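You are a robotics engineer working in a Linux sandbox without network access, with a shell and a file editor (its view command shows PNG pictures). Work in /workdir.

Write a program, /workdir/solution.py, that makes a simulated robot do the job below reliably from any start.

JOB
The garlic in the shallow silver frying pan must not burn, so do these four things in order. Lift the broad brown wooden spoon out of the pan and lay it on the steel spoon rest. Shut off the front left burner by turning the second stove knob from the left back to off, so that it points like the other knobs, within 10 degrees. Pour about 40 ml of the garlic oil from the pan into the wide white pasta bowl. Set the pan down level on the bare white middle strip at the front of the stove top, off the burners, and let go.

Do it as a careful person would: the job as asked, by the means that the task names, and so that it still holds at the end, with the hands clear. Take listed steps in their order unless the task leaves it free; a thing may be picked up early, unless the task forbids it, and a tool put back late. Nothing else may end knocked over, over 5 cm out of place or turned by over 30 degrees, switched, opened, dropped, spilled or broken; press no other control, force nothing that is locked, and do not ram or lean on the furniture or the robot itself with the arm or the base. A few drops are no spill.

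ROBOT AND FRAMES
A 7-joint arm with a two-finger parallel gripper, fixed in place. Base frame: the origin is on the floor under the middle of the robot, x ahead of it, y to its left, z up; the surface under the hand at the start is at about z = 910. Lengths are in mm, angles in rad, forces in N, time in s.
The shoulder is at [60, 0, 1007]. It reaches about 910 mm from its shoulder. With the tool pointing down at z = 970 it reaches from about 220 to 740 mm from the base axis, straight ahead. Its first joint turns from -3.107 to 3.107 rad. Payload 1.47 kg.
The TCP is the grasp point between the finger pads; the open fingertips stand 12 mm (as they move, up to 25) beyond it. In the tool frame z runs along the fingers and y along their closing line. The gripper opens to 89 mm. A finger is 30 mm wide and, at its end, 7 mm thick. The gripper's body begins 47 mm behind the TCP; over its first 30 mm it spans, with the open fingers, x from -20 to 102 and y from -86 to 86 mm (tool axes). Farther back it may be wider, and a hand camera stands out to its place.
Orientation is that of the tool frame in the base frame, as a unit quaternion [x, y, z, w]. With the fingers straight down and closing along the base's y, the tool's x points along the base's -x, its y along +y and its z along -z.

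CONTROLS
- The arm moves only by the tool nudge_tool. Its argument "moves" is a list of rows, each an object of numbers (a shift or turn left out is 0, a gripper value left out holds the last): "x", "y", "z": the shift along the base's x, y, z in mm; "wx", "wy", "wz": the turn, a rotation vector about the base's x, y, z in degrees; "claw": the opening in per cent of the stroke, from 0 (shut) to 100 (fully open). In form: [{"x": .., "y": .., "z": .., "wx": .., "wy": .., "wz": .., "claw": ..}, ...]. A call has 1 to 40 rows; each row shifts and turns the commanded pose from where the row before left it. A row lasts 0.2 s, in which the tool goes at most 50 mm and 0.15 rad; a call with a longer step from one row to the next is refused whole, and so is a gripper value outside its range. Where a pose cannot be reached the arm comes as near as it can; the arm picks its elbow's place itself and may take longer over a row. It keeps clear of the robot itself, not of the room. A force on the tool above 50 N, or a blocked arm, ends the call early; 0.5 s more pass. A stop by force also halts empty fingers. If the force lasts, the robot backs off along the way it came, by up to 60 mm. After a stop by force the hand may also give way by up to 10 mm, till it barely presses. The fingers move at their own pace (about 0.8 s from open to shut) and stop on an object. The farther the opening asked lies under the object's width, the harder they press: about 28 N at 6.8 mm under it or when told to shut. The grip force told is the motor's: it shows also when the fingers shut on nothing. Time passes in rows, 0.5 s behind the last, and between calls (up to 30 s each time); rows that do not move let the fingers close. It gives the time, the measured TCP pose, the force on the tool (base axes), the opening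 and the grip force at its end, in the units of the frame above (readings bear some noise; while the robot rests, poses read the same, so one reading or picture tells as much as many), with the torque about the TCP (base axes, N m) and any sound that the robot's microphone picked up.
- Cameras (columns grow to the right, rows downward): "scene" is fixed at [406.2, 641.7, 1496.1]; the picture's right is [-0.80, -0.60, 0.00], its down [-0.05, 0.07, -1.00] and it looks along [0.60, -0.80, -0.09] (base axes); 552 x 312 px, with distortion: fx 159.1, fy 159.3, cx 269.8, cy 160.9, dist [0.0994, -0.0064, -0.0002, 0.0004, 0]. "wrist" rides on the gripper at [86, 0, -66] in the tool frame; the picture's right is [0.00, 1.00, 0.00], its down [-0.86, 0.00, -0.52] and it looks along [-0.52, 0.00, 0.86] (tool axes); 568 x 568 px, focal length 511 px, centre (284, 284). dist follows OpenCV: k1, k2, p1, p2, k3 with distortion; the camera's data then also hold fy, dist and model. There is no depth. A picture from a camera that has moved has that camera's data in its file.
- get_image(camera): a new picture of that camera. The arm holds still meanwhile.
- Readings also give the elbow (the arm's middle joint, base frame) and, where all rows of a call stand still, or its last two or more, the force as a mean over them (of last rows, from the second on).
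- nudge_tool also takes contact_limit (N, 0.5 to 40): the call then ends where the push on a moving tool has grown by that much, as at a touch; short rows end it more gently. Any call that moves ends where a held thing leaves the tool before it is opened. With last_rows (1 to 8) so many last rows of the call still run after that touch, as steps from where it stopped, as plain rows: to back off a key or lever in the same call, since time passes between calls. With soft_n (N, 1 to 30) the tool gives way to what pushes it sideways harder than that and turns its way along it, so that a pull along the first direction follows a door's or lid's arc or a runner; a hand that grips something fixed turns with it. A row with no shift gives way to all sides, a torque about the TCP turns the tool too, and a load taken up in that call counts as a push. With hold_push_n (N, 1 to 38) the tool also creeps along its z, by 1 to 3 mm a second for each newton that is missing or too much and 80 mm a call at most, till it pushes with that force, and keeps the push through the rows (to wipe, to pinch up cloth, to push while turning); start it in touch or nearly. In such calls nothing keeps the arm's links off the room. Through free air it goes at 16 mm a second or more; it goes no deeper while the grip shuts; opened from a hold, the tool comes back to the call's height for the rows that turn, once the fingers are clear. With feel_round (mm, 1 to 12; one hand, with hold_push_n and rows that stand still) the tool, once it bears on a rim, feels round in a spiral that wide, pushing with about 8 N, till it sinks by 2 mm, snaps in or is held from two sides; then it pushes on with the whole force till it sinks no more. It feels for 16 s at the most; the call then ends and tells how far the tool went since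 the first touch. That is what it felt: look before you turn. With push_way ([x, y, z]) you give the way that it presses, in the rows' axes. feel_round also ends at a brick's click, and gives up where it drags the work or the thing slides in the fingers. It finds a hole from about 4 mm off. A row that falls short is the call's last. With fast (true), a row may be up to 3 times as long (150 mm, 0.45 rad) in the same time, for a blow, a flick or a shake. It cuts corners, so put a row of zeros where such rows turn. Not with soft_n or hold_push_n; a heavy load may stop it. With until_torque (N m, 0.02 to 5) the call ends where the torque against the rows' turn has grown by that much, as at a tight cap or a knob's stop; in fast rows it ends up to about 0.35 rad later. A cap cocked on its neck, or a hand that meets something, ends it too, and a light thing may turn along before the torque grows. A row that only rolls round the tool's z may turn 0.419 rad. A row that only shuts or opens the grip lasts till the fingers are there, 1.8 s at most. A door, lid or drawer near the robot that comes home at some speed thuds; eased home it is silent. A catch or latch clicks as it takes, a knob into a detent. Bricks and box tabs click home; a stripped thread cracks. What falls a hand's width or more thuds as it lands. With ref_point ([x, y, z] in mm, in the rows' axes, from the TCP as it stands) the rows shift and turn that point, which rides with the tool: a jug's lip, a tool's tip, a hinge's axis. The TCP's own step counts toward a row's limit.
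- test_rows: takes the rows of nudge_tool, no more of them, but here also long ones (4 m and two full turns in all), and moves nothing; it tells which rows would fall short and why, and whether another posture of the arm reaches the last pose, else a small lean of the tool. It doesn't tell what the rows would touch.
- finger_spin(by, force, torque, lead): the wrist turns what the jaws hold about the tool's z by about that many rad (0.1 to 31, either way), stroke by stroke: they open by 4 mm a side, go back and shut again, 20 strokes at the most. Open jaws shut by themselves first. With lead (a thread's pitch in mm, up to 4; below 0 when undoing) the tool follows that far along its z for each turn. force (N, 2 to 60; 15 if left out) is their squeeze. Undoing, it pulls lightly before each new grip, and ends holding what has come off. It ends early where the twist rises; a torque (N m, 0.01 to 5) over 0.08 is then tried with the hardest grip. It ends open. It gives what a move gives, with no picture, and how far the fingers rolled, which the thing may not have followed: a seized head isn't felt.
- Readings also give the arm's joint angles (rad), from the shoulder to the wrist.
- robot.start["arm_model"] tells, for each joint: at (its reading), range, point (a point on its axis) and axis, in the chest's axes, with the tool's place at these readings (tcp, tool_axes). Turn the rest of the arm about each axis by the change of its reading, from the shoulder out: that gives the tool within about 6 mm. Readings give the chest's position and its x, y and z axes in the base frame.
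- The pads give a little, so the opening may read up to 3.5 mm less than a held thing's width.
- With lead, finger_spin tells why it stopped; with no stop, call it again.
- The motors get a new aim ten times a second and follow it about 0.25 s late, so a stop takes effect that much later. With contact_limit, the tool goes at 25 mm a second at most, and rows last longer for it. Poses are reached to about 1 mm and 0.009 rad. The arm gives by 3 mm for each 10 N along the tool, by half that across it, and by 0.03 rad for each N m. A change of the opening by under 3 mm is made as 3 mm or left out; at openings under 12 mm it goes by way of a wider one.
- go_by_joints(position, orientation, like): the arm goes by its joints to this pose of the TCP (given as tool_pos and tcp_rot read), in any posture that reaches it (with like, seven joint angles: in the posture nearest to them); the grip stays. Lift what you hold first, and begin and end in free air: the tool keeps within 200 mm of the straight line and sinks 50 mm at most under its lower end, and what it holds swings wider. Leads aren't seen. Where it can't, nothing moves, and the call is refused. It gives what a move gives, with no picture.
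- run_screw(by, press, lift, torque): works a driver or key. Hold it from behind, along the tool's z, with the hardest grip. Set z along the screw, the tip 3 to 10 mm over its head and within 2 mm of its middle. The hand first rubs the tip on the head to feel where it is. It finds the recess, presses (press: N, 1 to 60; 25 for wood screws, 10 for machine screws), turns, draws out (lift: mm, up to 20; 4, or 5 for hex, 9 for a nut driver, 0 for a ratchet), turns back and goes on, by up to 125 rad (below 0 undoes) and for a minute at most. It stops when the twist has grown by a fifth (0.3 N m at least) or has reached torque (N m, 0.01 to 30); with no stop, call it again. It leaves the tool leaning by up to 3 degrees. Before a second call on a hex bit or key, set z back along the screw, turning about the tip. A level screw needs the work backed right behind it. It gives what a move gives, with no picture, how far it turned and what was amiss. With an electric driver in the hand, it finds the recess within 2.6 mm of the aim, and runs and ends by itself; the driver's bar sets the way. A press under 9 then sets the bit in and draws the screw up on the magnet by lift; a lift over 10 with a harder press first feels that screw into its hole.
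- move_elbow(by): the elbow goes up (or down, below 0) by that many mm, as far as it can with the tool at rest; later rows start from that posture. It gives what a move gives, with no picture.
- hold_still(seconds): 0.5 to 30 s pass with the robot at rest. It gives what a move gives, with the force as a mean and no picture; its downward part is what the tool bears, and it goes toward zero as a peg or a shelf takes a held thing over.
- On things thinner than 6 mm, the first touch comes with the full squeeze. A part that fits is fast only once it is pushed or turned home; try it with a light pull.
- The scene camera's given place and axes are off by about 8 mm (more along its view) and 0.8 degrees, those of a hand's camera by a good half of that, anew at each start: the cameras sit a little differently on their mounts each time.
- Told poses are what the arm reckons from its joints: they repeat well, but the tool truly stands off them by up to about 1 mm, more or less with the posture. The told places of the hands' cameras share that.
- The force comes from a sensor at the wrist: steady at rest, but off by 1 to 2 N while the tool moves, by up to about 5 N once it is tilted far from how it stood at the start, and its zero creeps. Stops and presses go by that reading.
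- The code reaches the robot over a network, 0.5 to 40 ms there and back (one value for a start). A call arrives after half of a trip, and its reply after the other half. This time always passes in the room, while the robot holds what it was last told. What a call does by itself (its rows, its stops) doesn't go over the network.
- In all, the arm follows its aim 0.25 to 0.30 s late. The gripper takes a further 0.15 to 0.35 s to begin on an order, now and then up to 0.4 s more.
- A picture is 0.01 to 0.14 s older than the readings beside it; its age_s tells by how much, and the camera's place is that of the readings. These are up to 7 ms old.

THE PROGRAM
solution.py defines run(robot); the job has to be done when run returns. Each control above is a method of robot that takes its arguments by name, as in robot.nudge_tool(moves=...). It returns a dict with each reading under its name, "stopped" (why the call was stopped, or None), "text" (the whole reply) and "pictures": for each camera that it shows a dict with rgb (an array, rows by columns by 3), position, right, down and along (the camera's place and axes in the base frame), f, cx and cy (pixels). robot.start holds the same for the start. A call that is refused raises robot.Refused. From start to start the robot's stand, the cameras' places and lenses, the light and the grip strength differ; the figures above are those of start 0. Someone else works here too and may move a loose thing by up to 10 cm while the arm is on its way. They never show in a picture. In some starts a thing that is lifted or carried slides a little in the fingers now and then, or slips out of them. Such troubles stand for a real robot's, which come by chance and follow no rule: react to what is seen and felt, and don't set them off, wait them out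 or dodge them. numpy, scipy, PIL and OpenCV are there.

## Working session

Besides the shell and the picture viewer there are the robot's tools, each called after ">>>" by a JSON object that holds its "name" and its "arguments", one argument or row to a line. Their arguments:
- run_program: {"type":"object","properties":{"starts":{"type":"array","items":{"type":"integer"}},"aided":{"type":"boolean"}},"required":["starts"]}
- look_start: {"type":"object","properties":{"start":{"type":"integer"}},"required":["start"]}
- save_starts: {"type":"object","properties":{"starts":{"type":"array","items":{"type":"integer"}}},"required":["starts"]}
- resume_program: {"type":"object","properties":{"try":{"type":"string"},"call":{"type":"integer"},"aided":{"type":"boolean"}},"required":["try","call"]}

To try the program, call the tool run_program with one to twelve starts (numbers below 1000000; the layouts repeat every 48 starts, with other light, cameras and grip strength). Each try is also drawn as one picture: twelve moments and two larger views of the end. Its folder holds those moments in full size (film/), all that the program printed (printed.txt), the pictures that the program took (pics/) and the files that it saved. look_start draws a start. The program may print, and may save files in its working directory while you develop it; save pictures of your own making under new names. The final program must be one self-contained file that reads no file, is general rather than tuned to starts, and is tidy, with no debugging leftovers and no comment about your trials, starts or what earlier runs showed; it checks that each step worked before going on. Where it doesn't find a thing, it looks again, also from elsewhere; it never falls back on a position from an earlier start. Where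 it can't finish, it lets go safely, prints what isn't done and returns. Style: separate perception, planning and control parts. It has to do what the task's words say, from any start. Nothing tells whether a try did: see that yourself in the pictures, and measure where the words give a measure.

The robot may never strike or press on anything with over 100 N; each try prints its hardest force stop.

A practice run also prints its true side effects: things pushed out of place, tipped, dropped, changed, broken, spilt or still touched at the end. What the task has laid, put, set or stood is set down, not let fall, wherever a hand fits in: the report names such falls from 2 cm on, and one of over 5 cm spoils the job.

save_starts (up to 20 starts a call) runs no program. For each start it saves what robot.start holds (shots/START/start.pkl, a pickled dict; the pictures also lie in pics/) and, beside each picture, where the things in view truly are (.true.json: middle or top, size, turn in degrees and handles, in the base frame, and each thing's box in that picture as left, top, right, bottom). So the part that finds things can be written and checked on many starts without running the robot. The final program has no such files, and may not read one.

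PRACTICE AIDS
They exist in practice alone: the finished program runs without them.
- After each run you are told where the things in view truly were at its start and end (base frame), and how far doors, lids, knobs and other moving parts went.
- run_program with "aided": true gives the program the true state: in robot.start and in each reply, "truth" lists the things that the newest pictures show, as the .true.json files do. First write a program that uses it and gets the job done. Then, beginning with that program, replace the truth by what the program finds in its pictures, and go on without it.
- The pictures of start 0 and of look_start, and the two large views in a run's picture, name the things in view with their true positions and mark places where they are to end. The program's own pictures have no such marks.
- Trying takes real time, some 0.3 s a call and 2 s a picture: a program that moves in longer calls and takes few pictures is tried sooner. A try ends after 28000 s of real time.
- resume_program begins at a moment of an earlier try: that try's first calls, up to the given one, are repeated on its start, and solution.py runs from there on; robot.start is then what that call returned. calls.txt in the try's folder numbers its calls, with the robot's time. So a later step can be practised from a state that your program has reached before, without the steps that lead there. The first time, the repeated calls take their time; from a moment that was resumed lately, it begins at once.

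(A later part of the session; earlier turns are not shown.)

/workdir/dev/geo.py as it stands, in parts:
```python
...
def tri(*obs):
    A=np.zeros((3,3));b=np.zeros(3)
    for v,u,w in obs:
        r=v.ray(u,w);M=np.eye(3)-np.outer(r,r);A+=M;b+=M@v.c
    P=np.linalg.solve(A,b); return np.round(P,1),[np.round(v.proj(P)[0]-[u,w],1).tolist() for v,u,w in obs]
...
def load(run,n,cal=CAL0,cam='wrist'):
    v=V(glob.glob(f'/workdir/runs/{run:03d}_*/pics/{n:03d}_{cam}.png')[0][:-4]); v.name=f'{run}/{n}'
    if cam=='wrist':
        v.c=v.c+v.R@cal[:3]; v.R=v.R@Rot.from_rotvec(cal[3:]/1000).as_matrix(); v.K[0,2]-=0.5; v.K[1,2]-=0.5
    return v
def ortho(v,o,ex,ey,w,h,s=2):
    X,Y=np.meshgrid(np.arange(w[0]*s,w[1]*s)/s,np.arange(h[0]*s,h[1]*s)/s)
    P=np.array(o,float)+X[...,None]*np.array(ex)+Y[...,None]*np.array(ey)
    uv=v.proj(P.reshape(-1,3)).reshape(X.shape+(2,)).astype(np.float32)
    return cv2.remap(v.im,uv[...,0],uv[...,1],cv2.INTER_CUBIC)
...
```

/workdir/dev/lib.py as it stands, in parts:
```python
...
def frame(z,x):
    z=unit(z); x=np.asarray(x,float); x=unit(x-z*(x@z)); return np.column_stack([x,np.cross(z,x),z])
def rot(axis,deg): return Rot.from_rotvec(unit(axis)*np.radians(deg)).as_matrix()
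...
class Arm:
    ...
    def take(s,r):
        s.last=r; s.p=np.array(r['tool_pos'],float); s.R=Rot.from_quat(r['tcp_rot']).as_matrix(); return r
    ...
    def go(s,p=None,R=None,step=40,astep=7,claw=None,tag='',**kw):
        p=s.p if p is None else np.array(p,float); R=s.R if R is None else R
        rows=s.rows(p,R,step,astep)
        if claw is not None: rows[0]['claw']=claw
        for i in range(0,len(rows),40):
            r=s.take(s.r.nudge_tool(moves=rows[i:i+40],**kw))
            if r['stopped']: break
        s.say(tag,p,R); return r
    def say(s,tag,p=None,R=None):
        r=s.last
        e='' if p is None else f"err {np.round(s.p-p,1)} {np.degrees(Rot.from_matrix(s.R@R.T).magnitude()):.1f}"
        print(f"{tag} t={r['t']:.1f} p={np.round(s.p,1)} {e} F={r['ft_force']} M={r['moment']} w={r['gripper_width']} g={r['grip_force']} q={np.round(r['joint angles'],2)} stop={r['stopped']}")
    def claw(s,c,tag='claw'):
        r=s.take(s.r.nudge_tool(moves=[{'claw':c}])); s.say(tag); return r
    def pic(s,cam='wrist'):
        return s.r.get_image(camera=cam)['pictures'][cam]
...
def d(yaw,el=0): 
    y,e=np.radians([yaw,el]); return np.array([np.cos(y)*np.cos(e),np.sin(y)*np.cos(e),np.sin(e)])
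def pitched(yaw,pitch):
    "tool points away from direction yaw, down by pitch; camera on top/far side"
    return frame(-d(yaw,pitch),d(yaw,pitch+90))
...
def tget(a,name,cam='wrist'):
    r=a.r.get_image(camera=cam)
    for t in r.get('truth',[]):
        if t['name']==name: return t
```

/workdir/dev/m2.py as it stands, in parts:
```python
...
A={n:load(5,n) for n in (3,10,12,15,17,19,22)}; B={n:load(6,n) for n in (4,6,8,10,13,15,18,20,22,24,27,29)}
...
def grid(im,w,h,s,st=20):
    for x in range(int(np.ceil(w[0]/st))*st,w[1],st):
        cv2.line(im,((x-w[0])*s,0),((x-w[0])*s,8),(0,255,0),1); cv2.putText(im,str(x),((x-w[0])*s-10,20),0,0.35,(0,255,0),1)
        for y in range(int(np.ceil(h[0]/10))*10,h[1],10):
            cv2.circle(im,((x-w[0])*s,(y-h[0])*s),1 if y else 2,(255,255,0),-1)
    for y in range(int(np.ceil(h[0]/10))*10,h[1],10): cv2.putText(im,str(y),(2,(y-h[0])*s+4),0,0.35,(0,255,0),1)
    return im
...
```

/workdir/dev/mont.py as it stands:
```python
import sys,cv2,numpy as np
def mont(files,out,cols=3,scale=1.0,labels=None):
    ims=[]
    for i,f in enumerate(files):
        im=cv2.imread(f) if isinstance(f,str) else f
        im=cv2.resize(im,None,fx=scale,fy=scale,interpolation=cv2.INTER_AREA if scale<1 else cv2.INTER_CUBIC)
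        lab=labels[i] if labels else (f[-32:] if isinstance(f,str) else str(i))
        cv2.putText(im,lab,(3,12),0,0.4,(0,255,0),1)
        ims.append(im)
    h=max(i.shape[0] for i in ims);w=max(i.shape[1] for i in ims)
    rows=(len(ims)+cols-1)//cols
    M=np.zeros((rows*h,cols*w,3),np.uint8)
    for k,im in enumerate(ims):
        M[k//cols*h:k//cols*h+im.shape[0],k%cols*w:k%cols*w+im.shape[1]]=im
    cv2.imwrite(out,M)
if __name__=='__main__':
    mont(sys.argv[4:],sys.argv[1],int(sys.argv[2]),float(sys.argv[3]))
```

```bash
cd /workdir/runs/009_start0; grep -E "lay|name" printed.txt | cut -c1-190; tail -3 calls.txt; cd pics; python3 /workdir/dev/mont.py /tmp/a.png 4 0.75 $(ls *.png | tail -11)
```

```text
{'name': 'wooden spoon', 'centre': [249.0, -664.0, 958.0], 'size': [305.0, 72.0, 10.0], 'yaw': 89.0, 'tilt': 7, 'foot_top_z': [935.0, 981.0]}
lay t=22.7 p=[ 255.  -540.2  975.2] err [ 0.1 -0.7  8.7] 0.4 F=[0.5, -0.3, 0.0] M=[0.13, 0.08, -0.06] w=21.6 g=28.2 q=[-1.47  0.04  0.27  2.19 -0.68  0.39  0.96] stop=stopped in row 11: the 
{'name': 'wooden spoon', 'centre': [248.0, -664.0, 944.0], 'size': [305.0, 72.0, 10.0], 'yaw': 89.0, 'tilt': 6, 'foot_top_z': [923.0, 965.0]}
{'name': 'wooden spoon', 'centre': [248.0, -663.0, 943.0], 'size': [305.0, 72.0, 10.0], 'yaw': 89.0, 'tilt': 8, 'foot_top_z': [917.0, 970.0]}
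{'name': 'wooden spoon', 'centre': [248.0, -663.0, 943.0], 'size': [305.0, 72.0, 10.0], 'yaw': 89.0, 'tilt': 8, 'foot_top_z': [917.0, 970.0]}
29 35.0 s nudge_tool
30 35.0 s get_image
31 35.1 s get_image
```

View /tmp/a.png

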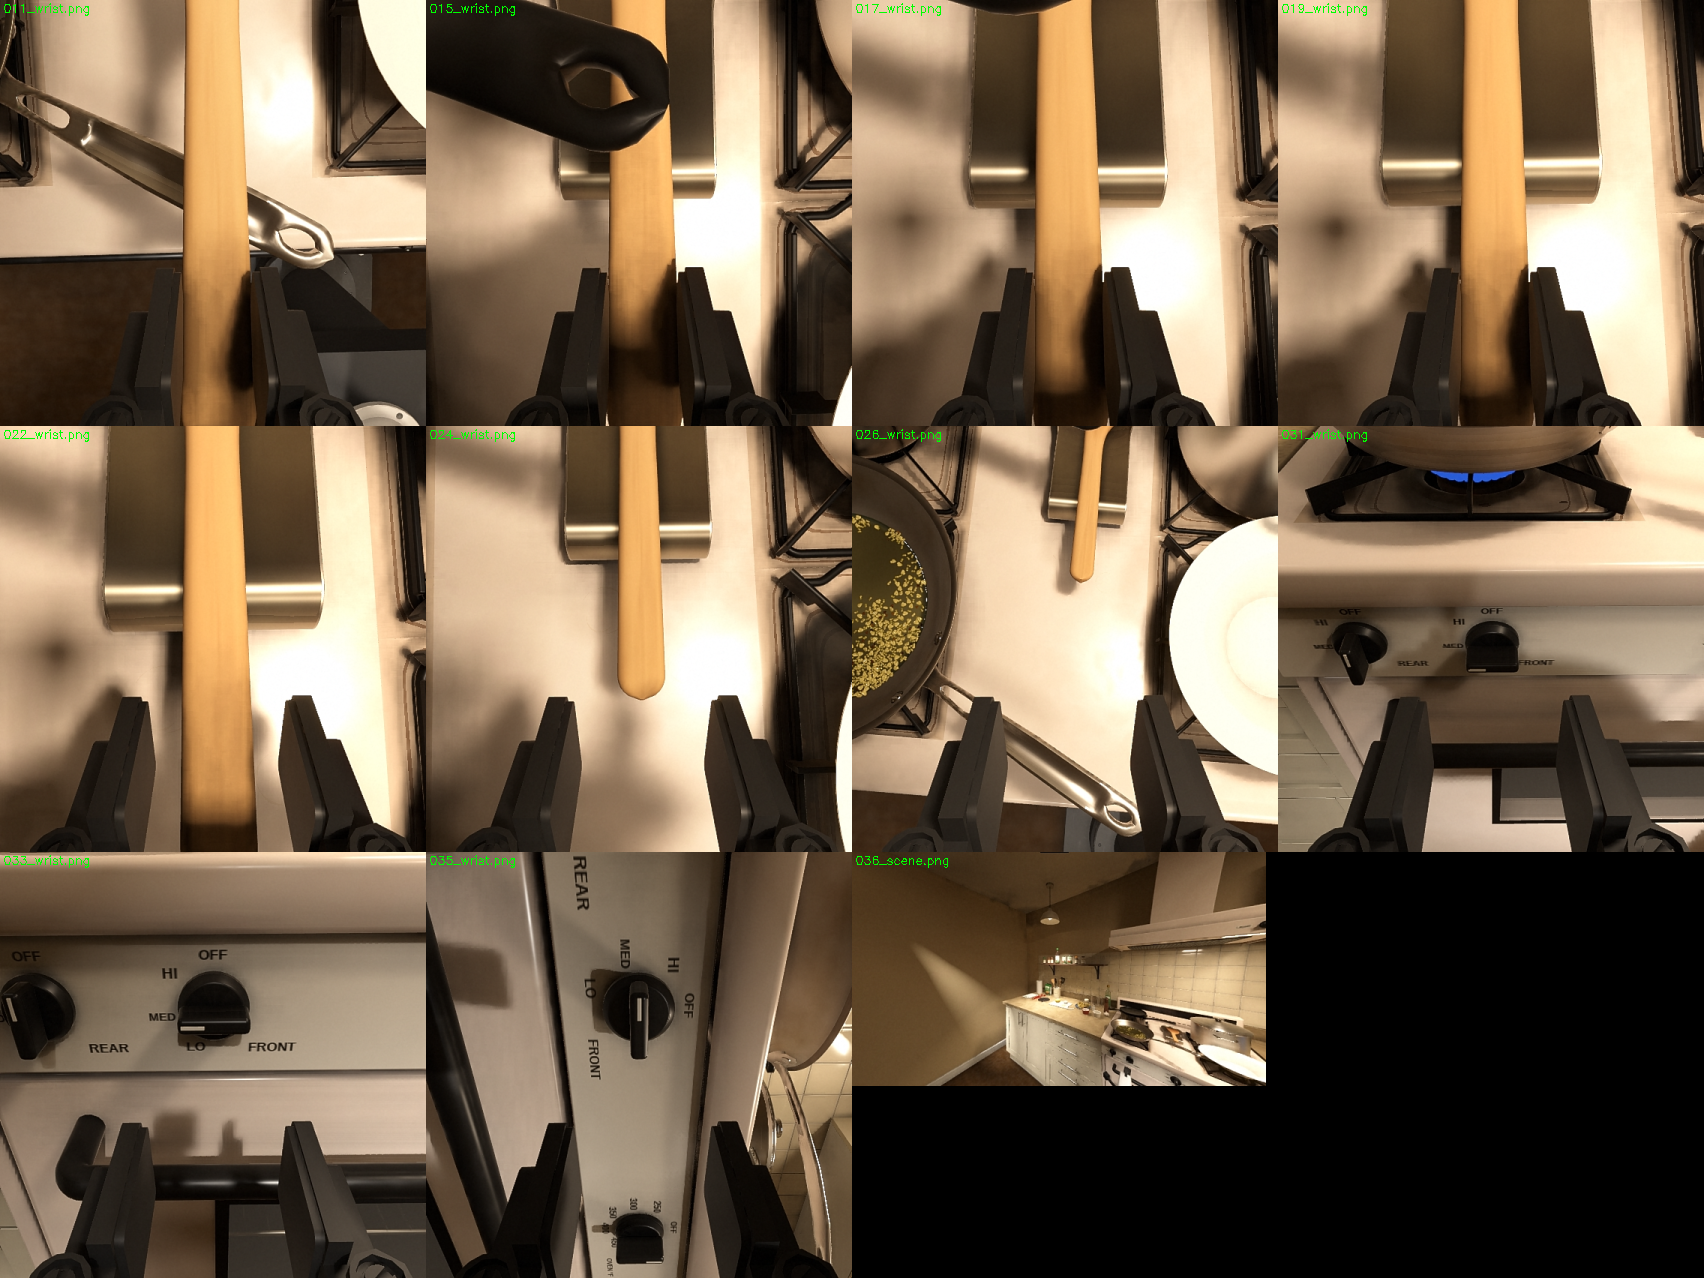

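```bash
cd /workdir/dev; cat > m4.py <<'E'
from m2 import *
C={n:load(9,n) for n in (31,33,35)}
ims=[]
for y in (-313,-281):
  for v in (C[31],C[33],C[35],A[22]):
    im=ortho(v,[485,y,839],[-1,0,0],[0,0,-1],(-50,50),(-45,45),5); ims.append(grid(im,(-50,50),(-45,45),5,10))
mont(ims,'/tmp/a.png',4,1)
k=1/0.75
print('pointer out',tri((A[22],(1746-1136)/2,702/2),(C[33],181*k,(1028-852)*k),(C[35],(639-426)*k,(995-852)*k)))
print('pointer in',tri((A[22],(1746-1136)/2,654/2),(C[33],205*k,(1028-852)*k),(C[35],(639-426)*k,(1015-852)*k)))
print('oven handle corner',tri((A[22],(2075-1136)/2,915/2),(C[33],75*k,(1180-852)*k)))
E
python3 m4.py
```

```text
pointer out (array([ 501.9, -285.3,  838.6]), [[-0.0, -0.6], [-1.7, -0.5], [-0.5, 0.9]])
pointer in (array([ 490. , -286.9,  838.1]), [[-0.5, -0.3], [-2.5, -1.3], [-1.8, 2.3]])
oven handle corner (array([ 574.3, -278.8,  734. ]), [[-0.3, -0.4], [-0.5, 0.4]])
```

View /tmp/a.png

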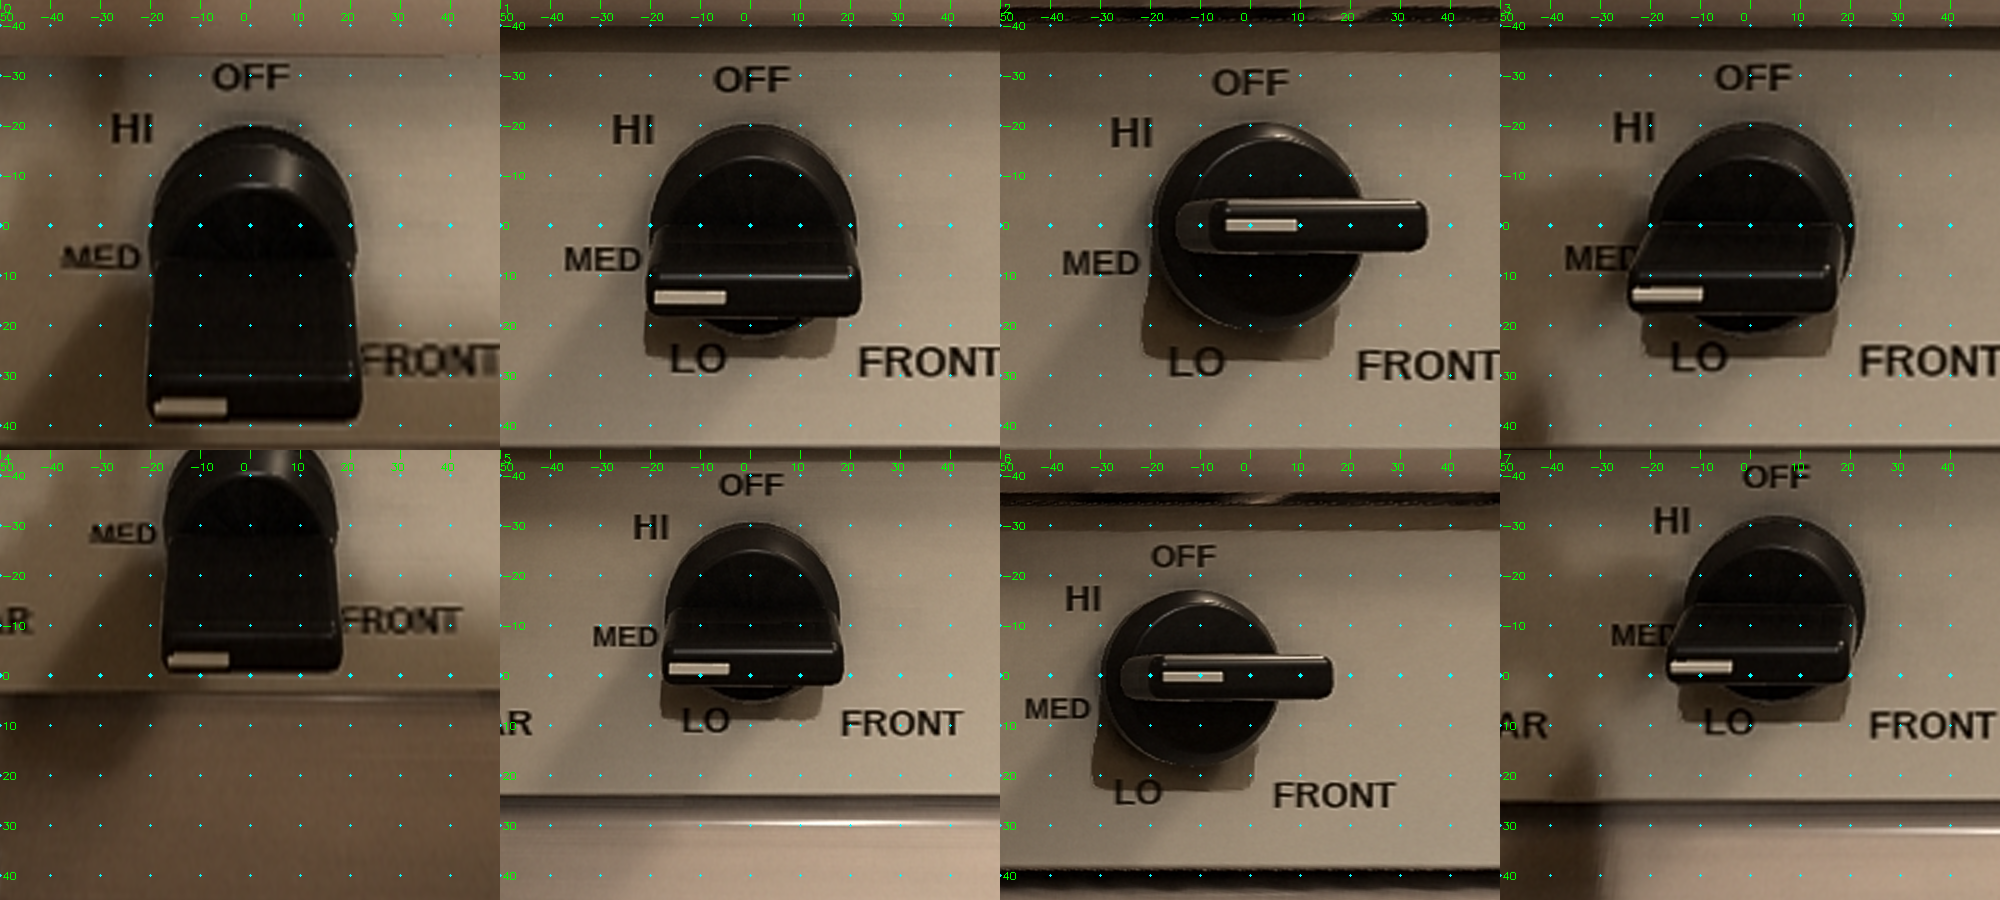

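```bash
cd /workdir; cat > solution.py <<'E'
import sys; sys.path.insert(0,'/workdir/dev')
from lib import *
def run(robot):
    a=Arm(robot)
    a.claw(30)
    a.go([485,-250,838]); a.go([485,-276,838],step=3,contact_limit=5,tag='in'); a.claw(0)
    R=rot([0,-1,0],95)@a.R
    r=a.go(None,R,astep=4,until_torque=0.4,tag='turn'); print(r['text'])
    a.claw(35); a.go(a.p+[0,110,0]); print(tget(a,'front left burner knob'))
    a.go([485,-150,950],frame(-d(90,15),[0,0,1])); a.pic()
    a.go([400,-250,1120],pitched(110,50))
    a.go([330,-370,1120],pitched(152,80)); a.claw(50)
    o=np.array([497,-477,934.])
    u,h,sl=205,64.5,15
    R=pitched(152,90+sl)
    p=o+d(152)*u+[0,0,h]
    a.go(p-R[:,2]*60,R); a.pic(); a.go(p+R[:,2]*-5,R,step=4,contact_limit=4,tag='down'); a.claw(0); print(tget(a,'frying pan'))
    a.take(robot.hold_still(seconds=1)); a.say('ref')
    for i in range(4):
        a.go(a.p+[0,0,6],step=2,tag='lift'); print(tget(a,'frying pan'))
E
```

```text
(no output)
```

>>> {"name": "resume_program", "arguments": {
  "try": "009_start0",
  "call": 31,
  "aided": true
}}

```text
start 0: the program ran to its end; ended at 68 s after 27 calls; force stops 0; side effects: frying pan is still touched; picture: runs/010_start0/film.png
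truly, at the start (base frame, mm): wooden spoon middle [369.0, -452.0, 985.0], turned 147.0 degrees; spoon rest middle [252.0, -711.0, 930.0], turned -91.0 degrees; front left burner knob middle [485.0, -303.0, 838.0], turned to 90.0 degrees (shut 0.0, open 165.0); frying pan middle [408.0, -429.0, 978.0], turned 152.0 degrees; pasta bowl middle [62.0, -469.0, 956.0], turned 180.0 degrees; stove middle strip top [281.0, -435.0, 914.0], turned 180.0 degrees; burner grate middle [62.0, -472.0, 922.0], turned 180.0 degrees; stock pot lid middle [62.0, -699.0, 1094.0], turned -90.0 degrees; stock pot middle [62.0, -699.0, 1003.0], turned -90.0 degrees; burner grate middle [62.0, -696.0, 922.0], turned 0.0 degrees; oven knob middle [283.0, -303.0, 838.0], turned to 0.0 degrees (shut 0.0, open 265.0); burner grate middle [500.0, -472.0, 922.0], turned -180.0 degrees
truly, at the end (base frame, mm): wooden spoon middle [248.0, -663.0, 943.0], turned 89.0 degrees; spoon rest middle [252.0, -711.0, 930.0], turned -91.0 degrees; front left burner knob middle [485.0, -303.0, 838.0], turned to -0.0 degrees (shut 0.0, open 165.0); frying pan middle [406.0, -429.0, 992.0], turned 152.0 degrees; pasta bowl middle [62.0, -469.0, 956.0], turned 180.0 degrees; stove middle strip top [281.0, -435.0, 914.0], turned 180.0 degrees; oven knob middle [283.0, -303.0, 838.0], turned to 0.0 degrees (shut 0.0, open 265.0); burner grate middle [500.0, -472.0, 922.0], turned -180.0 degrees; burner grate middle [62.0, -472.0, 922.0], turned 180.0 degrees; back left burner knob middle [585.0, -303.0, 838.0], turned to 0.0 degrees (shut 0.0, open 165.0); saucepan middle [425.0, -684.0, 993.0], turned 155.0 degrees; burner grate middle [500.0, -696.0, 922.0], turned 0.0 degrees; cast iron griddle middle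 [552.0, -699.0, 1027.0], turned 30.0 degrees; stock pot middle [62.0, -699.0, 1003.0], turned -90.0 degrees; stock pot lid middle [62.0, -699.0, 1094.0], turned -90.0 degrees; burner grate middle [62.0, -696.0, 922.0], turned 0.0 degrees
truly, parts that move: front left burner knob turns from 0 (shut) to 165 (open) degrees: 90 at the start, -0 to 90 on the way, -0 at the end; oven knob turns from 0 (shut) to 265 (open) degrees: 0 at the start, 0 to 0 on the way, 0 at the end; back left burner knob turns from 0 (shut) to 165 (open) degrees: 0 at the start, 0 to 0 on the way, 0 at the end; oven door turns from 0 (shut) to 88 (open) degrees: -0 at the start, -0 to -0 on the way, -0 at the end
.2] 0.6 F=[0.3, -0.3, 0.2] M=[0.07, 0.06, 0.0] w=31.2 g=0.1 q=[-0.82 -0.2  -0.14  1.85  0.06  1.32 -0.48] stop=None
claw t=55.6 p=[ 330.7 -369.7 1120.9]  F=[0.4, -0.2, 0.3] M=[0.04, 0.06, 0.0] w=44.4 g=0.1 q=[-0.82 -0.2  -0.14  1.85  0.06  1.32 -0.48] stop=None
 t=56.9 p=[ 329.5 -388.9 1056.9] err [-0.2 -0.9  0.4] 0.5 F=[-0.7, 1.0, 0.1] M=[-0.15, -0.1, 0.02] w=44.4 g=0.0 q=[-0.8   0.19 -0.12  1.52 -0.09  1.67 -0.43] stop=None
down t=60.3 p=[ 316.9 -381.4 1003.2] err [-0.2 -0.  -0.1] 0.2 F=[-0.4, 0.7, 0.0] M=[-0.1, -0.07, 0.02] w=44.4 g=0.1 q=[-0.8   0.14 -0.13  1.74 -0.09  1.5  -0.43] stop=None
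claw t=62.2 p=[ 317.1 -381.2 1003.3]  F=[-0.3, 1.1, 0.3] M=[-0.19, 0.03, 0.12] w=22.4 g=28.1 q=[-0.8   0.14 -0.13  1.74 -0.09  1.5  -0.43] stop=None
{'name': 'frying pan', 'centre': [408.0, -429.0, 978.0], 'size': [468.0, 265.0, 88.0], 'yaw': 152.0, 'tilt': 0, 'foot_top_z': [934.0, 1022.0], 'handles': [[276.0, -359.0, 1008.0]]}
ref t=63.7 p=[ 317.1 -381.3 1003.3]  F=[-0.2, 1.1, 0.1] M=[-0.1, 0.01, -0.04] w=22.4 g=27.9 q=[-0.8   0.14 -0.13  1.74 -0.09  1.5  -0.43] stop=None
lift t=64.9 p=[ 317.8 -381.3 1008.1] err [ 0.7  0.  -1.2] 0.1 F=[1.0, -0.1, -4.0] M=[-0.16, -0.05, 0.0] w=22.4 g=27.7 q=[-0.8   0.14 -0.13  1.72 -0.09  1.52 -0.42] stop=None
{'name': 'frying pan', 'centre': [408.0, -429.0, 981.0], 'size': [468.0, 265.0, 88.0], 'yaw': 152.0, 'tilt': 1, 'foot_top_z': [933.0, 1029.0], 'handles': [[277.0, -359.0, 1013.0]]}
lift t=66.1 p=[ 317.9 -381.8 1015. ] err [ 0.1 -0.5  0.9] 0.1 F=[1.1, -0.3, -4.0] M=[-0.17, -0.04, 0.02] w=22.4 g=27.1 q=[-0.8   0.14 -0.13  1.71 -0.09  1.53 -0.43] stop=None
{'name': 'frying pan', 'centre': [407.0, -429.0, 985.0], 'size': [468.0, 265.0, 88.0], 'yaw': 152.0, 'tilt': 2, 'foot_top_z': [931.0, 1039.0], 'handles': [[277.0, -360.0, 1021.0]]}
lift t=67.2 p=[ 318.2 -381.8 1021.6] err [0.3 0.  0.6] 0.0 F=[1.4, -0.4, -4.3] M=[-0.19, -0.06, 0.04] w=22.4 g=27.7 q=[-0.8   0.14 -0.13  1.69 -0.09  1.55 -0.43] stop=None
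{'name': 'frying pan', 'centre': [407.0, -429.0, 989.0], 'size': [468.0, 265.0, 88.0], 'yaw': 152.0, 'tilt': 4, 'foot_top_z': [930.0, 1048.0], 'handles': [[278.0, -360.0, 1028.0]]}
lift t=68.4 p=[ 317.9 -382.3 1027.2] err [-0.3 -0.5 -0.4] 0.2 F=[1.6, -0.3, -4.5] M=[-0.18, -0.09, 0.11] w=22.4 g=28.2 q=[-0.8   0.14 -0.13  1.67 -0.09  1.57 -0.43] stop=None
{'name': 'frying pan', 'centre': [406.0, -429.0, 992.0], 'size': [468.0, 265.0, 88.0], 'yaw': 152.0, 'tilt': 5, 'foot_top_z': [929.0, 1056.0], 'handles': [[277.0, -361.0, 1034.0]]}
```

```bash
cd /workdir/runs/010*; head -30 printed.txt | cut -c1-220; cat calls.txt | tail -32 | tr '\n' ';'
```

```text
claw t=36.2 p=[ 484.7 -170.2  838.6]  F=[2.3, 0.5, 1.9] M=[0.27, 0.0, -0.36] w=26.4 g=0.1 q=[-1.92 -1.2   2.07  2.23 -0.64  0.87  0.84] stop=None
 t=37.2 p=[ 485.8 -249.5  837.8] err [ 0.8  0.5 -0.2] 0.2 F=[2.7, 1.0, 1.9] M=[0.29, 0.0, -0.39] w=26.4 g=0.2 q=[-2.07 -1.29  2.    2.24 -0.74  0.67  0.9 ] stop=None
in t=39.5 p=[ 484.7 -275.8  837.7] err [-0.3  0.2 -0.3] 0.2 F=[2.7, 0.7, 1.8] M=[0.26, 0.01, -0.41] w=26.4 g=0.0 q=[-2.12 -1.33  1.98  2.24 -0.77  0.6   0.92] stop=None
claw t=40.9 p=[ 484.6 -275.9  838.1]  F=[2.4, 0.8, 3.7] M=[0.21, 0.0, -0.24] w=9.6 g=27.6 q=[-2.12 -1.33  1.98  2.24 -0.77  0.6   0.92] stop=None
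turn t=46.3 p=[ 485.  -275.9  837.9] err [ 0.4  0.  -0.2] 4.9 F=[2.9, 0.9, 2.0] M=[0.25, 0.2, -0.31] w=9.6 g=27.9 q=[-1.99 -1.62  1.92  2.29 -0.21  0.45  2.1 ] stop=stopped in row 24: the torque grew by the amount asked;
t: 46.3
tool_pos: [485.0, -275.9, 837.9]
tcp_rot: [-0.501, 0.503, -0.498, -0.498]
ft_force: [2.9, 0.9, 2.0]
moment: [0.25, 0.2, -0.31]
gripper_width: 9.6
grip_force: 27.9
joint angles: [-1.993, -1.618, 1.918, 2.286, -0.211, 0.449, 2.1]
elbow: [225.2, 245.9, 974.9]
joints allow a turn about the tool's z of: [1.571, -5.76]
chest position: [-0.0, 0.0, 1007.0]
chest axes: [[1.0, 0.0, 0.0], [0.0, 1.0, 0.0], [0.0, 0.0, 1.0]]
stopped in row 24: the torque grew by the amount asked; the commanded pose is now the measured one
claw t=48.0 p=[ 484.9 -275.9  838. ]  F=[2.5, 0.6, 2.0] M=[0.29, 0.01, -0.38] w=31.2 g=0.0 q=[-1.99 -1.62  1.92  2.29 -0.21  0.45  2.1 ] stop=None
 t=49.2 p=[ 484.4 -165.8  838.3] err [-0.5  0.1  0.3] 0.1 F=[1.9, 0.5, 2.0] M=[0.28, 0.01, -0.3] w=31.2 g=0.1 q=[-1.75 -1.5   1.96  2.26 -0.18  0.74  2.09] stop=None
{'name': 'front left burner knob', 'centre': [485.0, -303.0, 838.0], 'handles': [[485.0, -293.0, 838.0]], 'moves': 'turns', 'axis': [0.0, 1.0, 0.0], 'pivot': [485.0, -313.0, 838.0], 'now': -0.0, 'shut_open': [0.0, 165.0]
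 t=50.5 p=[ 485.  -150.3  949.4] err [ 0.  -0.3 -0.6] 0.2 F=[2.1, 0.3, 1.3] M=[0.16, 0.08, -0.32] w=31.2 g=0.1 q=[-1.62 -1.16  1.63  2.37 -0.22  0.75  1.78] stop=None
 t=52.3 p=[ 399.9 -249.2 1119.1] err [-0.1  0.8 -0.9] 0.4 F=[1.1, -0.7, 0.6] M=[0.13, 0.15, -0.09] w=31.2 g=0.1 q=[-1.03 -0.67  0.46  2.4  -0.16  0.8   0.72] stop=None
 t=54.4 p=[ 329.8 -370.1 1121.2] err [-0.2 -0.1  1.2] 0.6 F=[0.3, -0.3, 0.2] M=[0.07, 0.06, 0.0] w=31.2 g=0.1 q=[-0.82 -0.2  -0.14  1.85  0.06  1.32 -0.48] stop=None
claw t=55.6 p=[ 330.7 -369.7 1120.9]  F=[0.4, -0.2, 0.3] M=[0.04, 0.06, 0.0] w=44.4 g=0.1 q=[-0.82 -0.2  -0.14  1.85  0.06  1.32 -0.48] stop=None
 t=56.9 p=[ 329.5 -388.9 1056.9] err [-0.2 -0.9  0.4] 0.5 F=[-0.7, 1.0, 0.1] M=[-0.15, -0.1, 0.02] w=44.4 g=0.0 q=[-0.8   0.19 -0.12  1.52 -0.09  1.67 -0.43] stop=None
down t=60.3 p=[ 316.9 -381.4 1003.2] err [-0.2 -0.  -0.1] 0.2 F=[-0.4, 0.7, 0.0] M=[-0.1, -0.07, 0.02] w=44.4 g=0.1 q=[-0.8   0.14 -0.13  1.74 -0.09  1.5  -0.43] stop=None
claw t=62.2 p=[ 317.1 -381.2 1003.3]  F=[-0.3, 1.1, 0.3] M=[-0.19, 0.03, 0.12] w=22.4 g=28.1 q=[-0.8   0.14 -0.13  1.74 -0.09  1.5  -0.43] stop=None
{'name': 'frying pan', 'centre': [408.0, -429.0, 978.0], 'size': [468.0, 265.0, 88.0], 'yaw': 152.0, 'tilt': 0, 'foot_top_z': [934.0, 1022.0], 'handles': [[276.0, -359.0, 1008.0]]}
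ref t=63.7 p=[ 317.1 -381.3 1003.3]  F=[-0.2, 1.1, 0.1] M=[-0.1, 0.01, -0.04] w=22.4 g=27.9 q=[-0.8   0.14 -0.13  1.74 -0.09  1.5  -0.43] stop=None
27 31.8 s nudge_tool;28 31.9 s get_image;29 35.0 s nudge_tool;30 35.0 s get_image;31 35.1 s get_image;32 36.2 s nudge_tool;33 37.2 s nudge_tool;34 39.5 s nudge_tool;35 40.9 s nudge_tool;36 46.3 s nudge_tool;37 48.0 s nudge_tool;38 49.2 s nudge_tool;39 49.2 s get_image;40 50.5 s nudge_tool;41 50.5 s get_image;42 52.3 s nudge_tool;43 54.4 s nudge_tool;44 55.6 s nudge_tool;45 56.9 s nudge_tool;46 56.9 s get_image;47 60.3 s nudge_tool;48 62.2 s nudge_tool;49 62.2 s get_image;50 63.7 s hold_still;51 64.9 s nudge_tool;52 64.9 s get_image;53 66.1 s nudge_tool;54 66.1 s get_image;55 67.2 s nudge_tool;56 67.2 s get_image;57 68.4 s nudge_tool;58 68.4 s get_image;
```

```bash
cd /workdir; cat > solution.py <<'E'
import sys; sys.path.insert(0,'/workdir/dev')
from lib import *
def run(robot):
    a=Arm(robot)
    o=np.array([497,-477,934.])
    u,h,sl=172,55,18
    p=o+d(152)*u+[0,0,h]
    R=frame(-d(62),d(152,sl))
    a.claw(35)
    a.go(p+d(62)*150+[0,0,50],frame(-d(62,10),[0,0,1]))
    a.go(p+d(62)*100,R); a.pic(); a.pic('scene')
    a.go(p+d(62)*45,R)
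    a.go(p+d(62)*3,R,step=4,contact_limit=4,tag='in'); a.pic(); a.claw(0); print(tget(a,'frying pan'))
    a.take(robot.hold_still(seconds=1)); a.say('ref')
    for i in range(4):
        a.go(a.p+[0,0,6],step=2,tag='lift'); print(tget(a,'frying pan'))
    a.take(robot.hold_still(seconds=3)); a.say('ref')
E
```

```text
(no output)
```

>>> {"name": "resume_program", "arguments": {
  "try": "010_start0",
  "call": 41,
  "aided": true
}}

```text
start 0: the program ran to its end; ended at 71 s after 20 calls; force stops 0; side effects: frying pan is still touched; picture: runs/011_start0/film.png
truly, at the start (base frame, mm): wooden spoon middle [369.0, -452.0, 985.0], turned 147.0 degrees; spoon rest middle [252.0, -711.0, 930.0], turned -91.0 degrees; front left burner knob middle [485.0, -303.0, 838.0], turned to 90.0 degrees (shut 0.0, open 165.0); frying pan middle [408.0, -429.0, 978.0], turned 152.0 degrees; pasta bowl middle [62.0, -469.0, 956.0], turned 180.0 degrees; stove middle strip top [281.0, -435.0, 914.0], turned 180.0 degrees; burner grate middle [62.0, -472.0, 922.0], turned 180.0 degrees; stock pot lid middle [62.0, -699.0, 1094.0], turned -90.0 degrees; stock pot middle [62.0, -699.0, 1003.0], turned -90.0 degrees; burner grate middle [62.0, -696.0, 922.0], turned 0.0 degrees; oven knob middle [283.0, -303.0, 838.0], turned to 0.0 degrees (shut 0.0, open 265.0); burner grate middle [500.0, -472.0, 922.0], turned -180.0 degrees
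truly, at the end (base frame, mm): wooden spoon middle [248.0, -663.0, 943.0], turned 89.0 degrees; spoon rest middle [252.0, -711.0, 930.0], turned -91.0 degrees; front left burner knob middle [485.0, -303.0, 838.0], turned to -0.0 degrees (shut 0.0, open 165.0); frying pan middle [408.0, -429.0, 995.0], turned 152.0 degrees; pasta bowl middle [62.0, -469.0, 956.0], turned 180.0 degrees; stove middle strip top [281.0, -435.0, 914.0], turned 180.0 degrees; burner grate middle [500.0, -473.0, 922.0], turned -180.0 degrees; oven knob middle [283.0, -303.0, 838.0], turned to 0.0 degrees (shut 0.0, open 265.0); back left burner knob middle [585.0, -303.0, 838.0], turned to 0.0 degrees (shut 0.0, open 165.0); burner grate middle [62.0, -472.0, 922.0], turned 180.0 degrees; saucepan middle [425.0, -684.0, 993.0], turned 155.0 degrees; burner grate middle [500.0, -696.0, 922.0], turned 0.0 degrees; cast iron griddle middle [552.0, -699.0, 1027.0], turned 30.0 degrees; stock pot middle [62.0, -699.0, 1003.0], turned -90.0 degrees; stock pot lid middle [62.0, -699.0, 1094.0], turned -90.0 degrees; burner grate middle [62.0, -696.0, 922.0], turned 0.0 degrees
truly, parts that move: front left burner knob turns from 0 (shut) to 165 (open) degrees: 90 at the start, -0 to 90 on the way, -0 at the end; oven knob turns from 0 (shut) to 265 (open) degrees: 0 at the start, 0 to 0 on the way, 0 at the end; back left burner knob turns from 0 (shut) to 165 (open) degrees: 0 at the start, 0 to 0 on the way, 0 at the end; oven door turns from 0 (shut) to 88 (open) degrees: -0 at the start, -0 to -0 on the way, -0 at the end
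[-0.4  0.6 -0.1] 0.4 F=[1.3, 1.8, 1.8] M=[0.22, -0.13, -0.06] w=31.2 g=0.0 q=[-2.05 -1.68  1.6   2.28  0.15  0.87  2.75] stop=None
 t=56.6 p=[ 366.6 -356.4  988.7] err [ 0.3  0.1 -0.3] 0.3 F=[1.5, 1.6, 1.4] M=[0.19, -0.09, -0.1] w=31.2 g=0.1 q=[-2.16 -1.67  1.61  2.33  0.15  0.72  2.76] stop=None
in t=59.3 p=[ 346.6 -393.8  988.8] err [ 0.1 -0.2 -0.2] 0.3 F=[1.5, 1.6, 1.5] M=[0.19, -0.1, -0.09] w=31.2 g=0.1 q=[-2.26 -1.67  1.61  2.36  0.17  0.6   2.75] stop=None
claw t=60.7 p=[ 346.2 -394.1  988.4]  F=[-0.1, 3.8, 1.9] M=[0.42, 0.14, -0.05] w=6.0 g=27.7 q=[-2.25 -1.67  1.61  2.37  0.16  0.58  2.74] stop=None
{'name': 'frying pan', 'centre': [408.0, -429.0, 978.0], 'size': [468.0, 265.0, 88.0], 'yaw': 152.0, 'tilt': 0, 'foot_top_z': [934.0, 1022.0], 'handles': [[277.0, -359.0, 1008.0]]}
ref t=62.2 p=[ 346.2 -394.1  988.4]  F=[-0.2, 3.6, 2.0] M=[0.42, 0.16, -0.05] w=6.0 g=27.6 q=[-2.25 -1.67  1.61  2.37  0.16  0.58  2.74] stop=None
lift t=63.4 p=[ 347.  -394.2  992.8] err [ 0.8 -0.1 -1.6] 0.7 F=[2.2, 1.2, -5.7] M=[0.52, 0.5, -0.11] w=6.0 g=28.1 q=[-2.26 -1.66  1.6   2.36  0.16  0.58  2.72] stop=None
{'name': 'frying pan', 'centre': [409.0, -429.0, 981.0], 'size': [468.0, 265.0, 88.0], 'yaw': 152.0, 'tilt': 1, 'foot_top_z': [933.0, 1030.0], 'handles': [[278.0, -359.0, 1014.0]]}
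lift t=64.8 p=[ 346.6 -394.  1000.8] err [-0.4  0.2  2. ] 0.4 F=[2.3, 1.6, -5.8] M=[0.64, 0.67, -0.13] w=7.2 g=27.9 q=[-2.25 -1.66  1.58  2.37  0.15  0.58  2.71] stop=None
{'name': 'frying pan', 'centre': [408.0, -429.0, 987.0], 'size': [468.0, 265.0, 88.0], 'yaw': 152.0, 'tilt': 3, 'foot_top_z': [931.0, 1043.0], 'handles': [[278.0, -359.0, 1024.0]]}
lift t=65.9 p=[ 346.5 -394.1 1006.5] err [-0.1 -0.1 -0.3] 0.9 F=[2.0, 1.7, -6.3] M=[0.62, 0.66, 0.01] w=8.4 g=27.5 q=[-2.26 -1.66  1.57  2.36  0.16  0.59  2.71] stop=None
{'name': 'frying pan', 'centre': [407.0, -429.0, 991.0], 'size': [468.0, 265.0, 88.0], 'yaw': 152.0, 'tilt': 4, 'foot_top_z': [929.0, 1053.0], 'handles': [[279.0, -360.0, 1031.0]]}
lift t=67.1 p=[ 347.7 -394.3 1012. ] err [ 1.2 -0.2 -0.5] 0.1 F=[2.3, 1.4, -6.4] M=[0.65, 0.67, -0.04] w=9.2 g=28.0 q=[-2.26 -1.66  1.56  2.36  0.15  0.59  2.7 ] stop=None
{'name': 'frying pan', 'centre': [408.0, -429.0, 995.0], 'size': [468.0, 265.0, 88.0], 'yaw': 152.0, 'tilt': 5, 'foot_top_z': [928.0, 1062.0], 'handles': [[280.0, -360.0, 1038.0]]}
ref t=70.7 p=[ 347.6 -394.3 1012.1]  F=[2.0, 1.5, -6.4] M=[0.64, 0.68, -0.02] w=9.2 g=27.8 q=[-2.26 -1.66  1.56  2.36  0.15  0.59  2.7 ] stop=None
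```

```bash
cd /workdir; cat > solution.py <<'E'
import sys; sys.path.insert(0,'/workdir/dev')
from lib import *
def run(robot):
    a=Arm(robot)
    o=np.array([497,-477,934.])
    u,h,sl=175,56,18
    g=o+d(152)*u+[0,0,h]
    a.go([400,-250,1120],pitched(110,50)); a.claw(45)
    pad=np.array([-3,0,12.])
    R=pitched(152,55); p=g-R@pad
    a.go(p+[0,0,60],R); a.pic()
    a.go(p,R,step=4,contact_limit=4,tag='down')
    R=pitched(152,25); 
    a.go(g-R@pad,R,astep=1,contact_limit=2,tag='pitch'); print('pitch',np.degrees(np.arcsin(-a.R[2,2])))
    a.pic(); a.claw(0); print(tget(a,'frying pan'))
    a.take(robot.hold_still(seconds=1)); a.say('ref')
    for i in range(4):
        a.go(a.p+[0,0,8],step=2,tag='lift'); print(tget(a,'frying pan'))
    a.take(robot.hold_still(seconds=3)); a.say('ref')
E
```

```text
(no output)
```

>>> {"name": "resume_program", "arguments": {
  "try": "010_start0",
  "call": 41,
  "aided": true
}}

```text
start 0: the program ran to its end; ended at 74 s after 19 calls; force stops 0; side effects: frying pan is still touched; picture: runs/012_start0/film.png
truly, at the start (base frame, mm): wooden spoon middle [369.0, -452.0, 985.0], turned 147.0 degrees; spoon rest middle [252.0, -711.0, 930.0], turned -91.0 degrees; front left burner knob middle [485.0, -303.0, 838.0], turned to 90.0 degrees (shut 0.0, open 165.0); frying pan middle [408.0, -429.0, 978.0], turned 152.0 degrees; pasta bowl middle [62.0, -469.0, 956.0], turned 180.0 degrees; stove middle strip top [281.0, -435.0, 914.0], turned 180.0 degrees; burner grate middle [62.0, -472.0, 922.0], turned 180.0 degrees; stock pot lid middle [62.0, -699.0, 1094.0], turned -90.0 degrees; stock pot middle [62.0, -699.0, 1003.0], turned -90.0 degrees; burner grate middle [62.0, -696.0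, 922.0], turned 0.0 degrees; oven knob middle [283.0, -303.0, 838.0], turned to 0.0 degrees (shut 0.0, open 265.0); burner grate middle [500.0, -472.0, 922.0], turned -180.0 degrees
truly, at the end (base frame, mm): spoon rest middle [252.0, -711.0, 930.0], turned -91.0 degrees; front left burner knob middle [485.0, -303.0, 838.0], turned to -0.0 degrees (shut 0.0, open 165.0); frying pan middle [404.0, -427.0, 993.0], turned 152.0 degrees; pasta bowl middle [62.0, -469.0, 956.0], turned 180.0 degrees; stove middle strip top [281.0, -435.0, 914.0], turned 180.0 degrees; burner grate middle [500.0, -472.0, 922.0], turned 180.0 degrees; oven knob middle [283.0, -303.0, 838.0], turned to 0.0 degrees (shut 0.0, open 265.0); burner grate middle [62.0, -472.0, 922.0], turned 180.0 degrees; back left burner knob middle [585.0, -303.0, 838.0], turned to 0.0 degrees (shut 0.0, open 165.0); saucepan middle [425.0, -684.0, 993.0], turned 155.0 degrees; burner grate middle [500.0, -696.0, 922.0], turned 0.0 degrees; cast iron griddle middle [552.0, -699.0, 1027.0], turned 30.0 degrees; stock pot lid middle [62.0, -699.0, 1094.0], turned -90.0 degrees; stock pot middle [62.0, -699.0, 1003.0], turned -90.0 degrees
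truly, parts that move: front left burner knob turns from 0 (shut) to 165 (open) degrees: 90 at the start, -0 to 90 on the way, -0 at the end; oven knob turns from 0 (shut) to 265 (open) degrees: 0 at the start, 0 to 0 on the way, 0 at the end; back left burner knob turns from 0 (shut) to 165 (open) degrees: 0 at the start, 0 to 0 on the way, 0 at the end
 -0.  -1.7] 0.3 F=[1.6, -0.8, 0.8] M=[0.12, 0.26, 0.0] w=40.4 g=0.1 q=[-0.45 -0.34 -0.56  2.46  0.29  0.45 -0.76] stop=None
pitch t=62.3 p=[ 336.9 -392.5  999.2] err [ 2.9 -2.2  1.4] 18.0 F=[2.8, -1.9, 2.8] M=[0.22, 0.48, 0.05] w=40.4 g=0.1 q=[-0.23 -0.46 -0.76  2.6   0.5   0.19 -1.02] stop=stopped in row 13: the force on the tool changed by as much as was asked; the commanded pose now lies on the row's line, as far along as the tool got
pitch 42.9862490163164
claw t=63.4 p=[ 337.1 -391.4  999.5]  F=[2.7, -0.9, 3.4] M=[0.26, 0.52, 0.01] w=19.6 g=27.9 q=[-0.22 -0.47 -0.76  2.6   0.51  0.18 -1.03] stop=None
{'name': 'frying pan', 'centre': [407.0, -429.0, 978.0], 'size': [468.0, 265.0, 88.0], 'yaw': 152.0, 'tilt': 1, 'foot_top_z': [932.0, 1024.0], 'handles': [[276.0, -359.0, 1006.0]]}
ref t=65.0 p=[ 337.1 -391.4  999.5]  F=[2.8, -1.1, 3.6] M=[0.28, 0.54, 0.05] w=19.6 g=27.8 q=[-0.22 -0.47 -0.77  2.6   0.51  0.18 -1.03] stop=None
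lift t=66.3 p=[ 336.6 -391.8 1003.4] err [-0.5 -0.4 -4.1] 1.2 F=[1.2, -0.4, -5.2] M=[0.51, 1.1, 0.01] w=19.6 g=27.9 q=[-0.27 -0.46 -0.72  2.59  0.48  0.22 -1.  ] stop=None
{'name': 'frying pan', 'centre': [406.0, -429.0, 980.0], 'size': [468.0, 265.0, 88.0], 'yaw': 152.0, 'tilt': 1, 'foot_top_z': [933.0, 1027.0], 'handles': [[275.0, -359.0, 1012.0]]}
lift t=67.7 p=[ 337.5 -392.2 1012.5] err [ 0.9 -0.4  1.1] 0.2 F=[2.8, -1.2, -6.3] M=[0.49, 1.06, 0.0] w=19.6 g=27.6 q=[-0.3  -0.46 -0.69  2.58  0.46  0.24 -0.97] stop=None
{'name': 'frying pan', 'centre': [407.0, -429.0, 985.0], 'size': [468.0, 265.0, 88.0], 'yaw': 152.0, 'tilt': 2, 'foot_top_z': [932.0, 1037.0], 'handles': [[276.0, -359.0, 1020.0]]}
lift t=69.1 p=[ 337.  -392.  1020.2] err [-0.5  0.2 -0.3] 0.1 F=[2.3, -0.6, -6.0] M=[0.48, 1.0, 0.06] w=19.2 g=27.7 q=[-0.33 -0.47 -0.66  2.56  0.44  0.27 -0.95] stop=None
{'name': 'frying pan', 'centre': [405.0, -428.0, 989.0], 'size': [468.0, 265.0, 88.0], 'yaw': 152.0, 'tilt': 3, 'foot_top_z': [931.0, 1046.0], 'handles': [[276.0, -359.0, 1027.0]]}
lift t=70.5 p=[ 337.3 -392.  1028.7] err [0.3 0.  0.5] 0.4 F=[2.6, -1.4, -5.8] M=[0.38, 0.82, 0.04] w=18.8 g=27.5 q=[-0.35 -0.48 -0.64  2.56  0.43  0.28 -0.93] stop=None
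{'name': 'frying pan', 'centre': [404.0, -427.0, 993.0], 'size': [468.0, 265.0, 88.0], 'yaw': 152.0, 'tilt': 5, 'foot_top_z': [930.0, 1055.0], 'handles': [[275.0, -359.0, 1034.0]]}
ref t=74.0 p=[ 337.5 -391.6 1028.8]  F=[2.6, -0.8, -5.3] M=[0.33, 0.86, -0.05] w=18.8 g=28.1 q=[-0.35 -0.48 -0.64  2.56  0.43  0.28 -0.93] stop=None
```

```bash
cd /workdir; cat >> dev/lib.py <<'E'
def hookR(psi,gam,th,sl=18,flip=False):
    U=d(psi,sl); Vv=d(psi-90); N=d(psi,sl+90); g,t=np.radians([gam,th])
    z=-(np.sin(g)*Vv+np.cos(g)*U); x0=np.sin(g)*U-np.cos(g)*Vv
    x=np.cos(t)*x0-np.sin(t)*N
    return frame(z,-x if flip else x)
E
cat > solution.py <<'E'
import sys; sys.path.insert(0,'/workdir/dev')
from lib import *
def run(robot):
    a=Arm(robot)
    o=np.array([497,-477,934.])
    u,h=178,57
    g=o+d(152)*u+[0,0,h]
    gam=65; th=47
    a.claw(62)
    R=hookR(152,gam,30)
    a.go(g+d(75)*150+[0,0,60],frame(-d(75,15),[0,0,1]))
    a.go(g-R[:,2]*110+[0,0,5],R); a.pic()
    a.go(g-R[:,2]*50+[0,0,5],R)
    a.go(g-R[:,2]*2+[0,0,5],R,step=4,contact_limit=4,tag='in'); a.pic()
    R=hookR(152,gam,th-4)
    a.go(g-R[:,2]*2+[0,0,22],R,step=3,astep=2,tag='raise'); print(tget(a,'frying pan'))
    a.claw(48); print(tget(a,'frying pan'))
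    R=hookR(152,gam,th)
    a.go(g-R[:,2]*2+[0,0,30],R,step=3,astep=2,tag='raise'); print(tget(a,'frying pan'))
    for i in range(2):
        a.go(a.p+[0,0,10],step=3,tag='lift'); print(tget(a,'frying pan'))
    a.take(robot.hold_still(seconds=3)); a.say('ref'); a.pic('scene')
E
```

```text
(no output)
```

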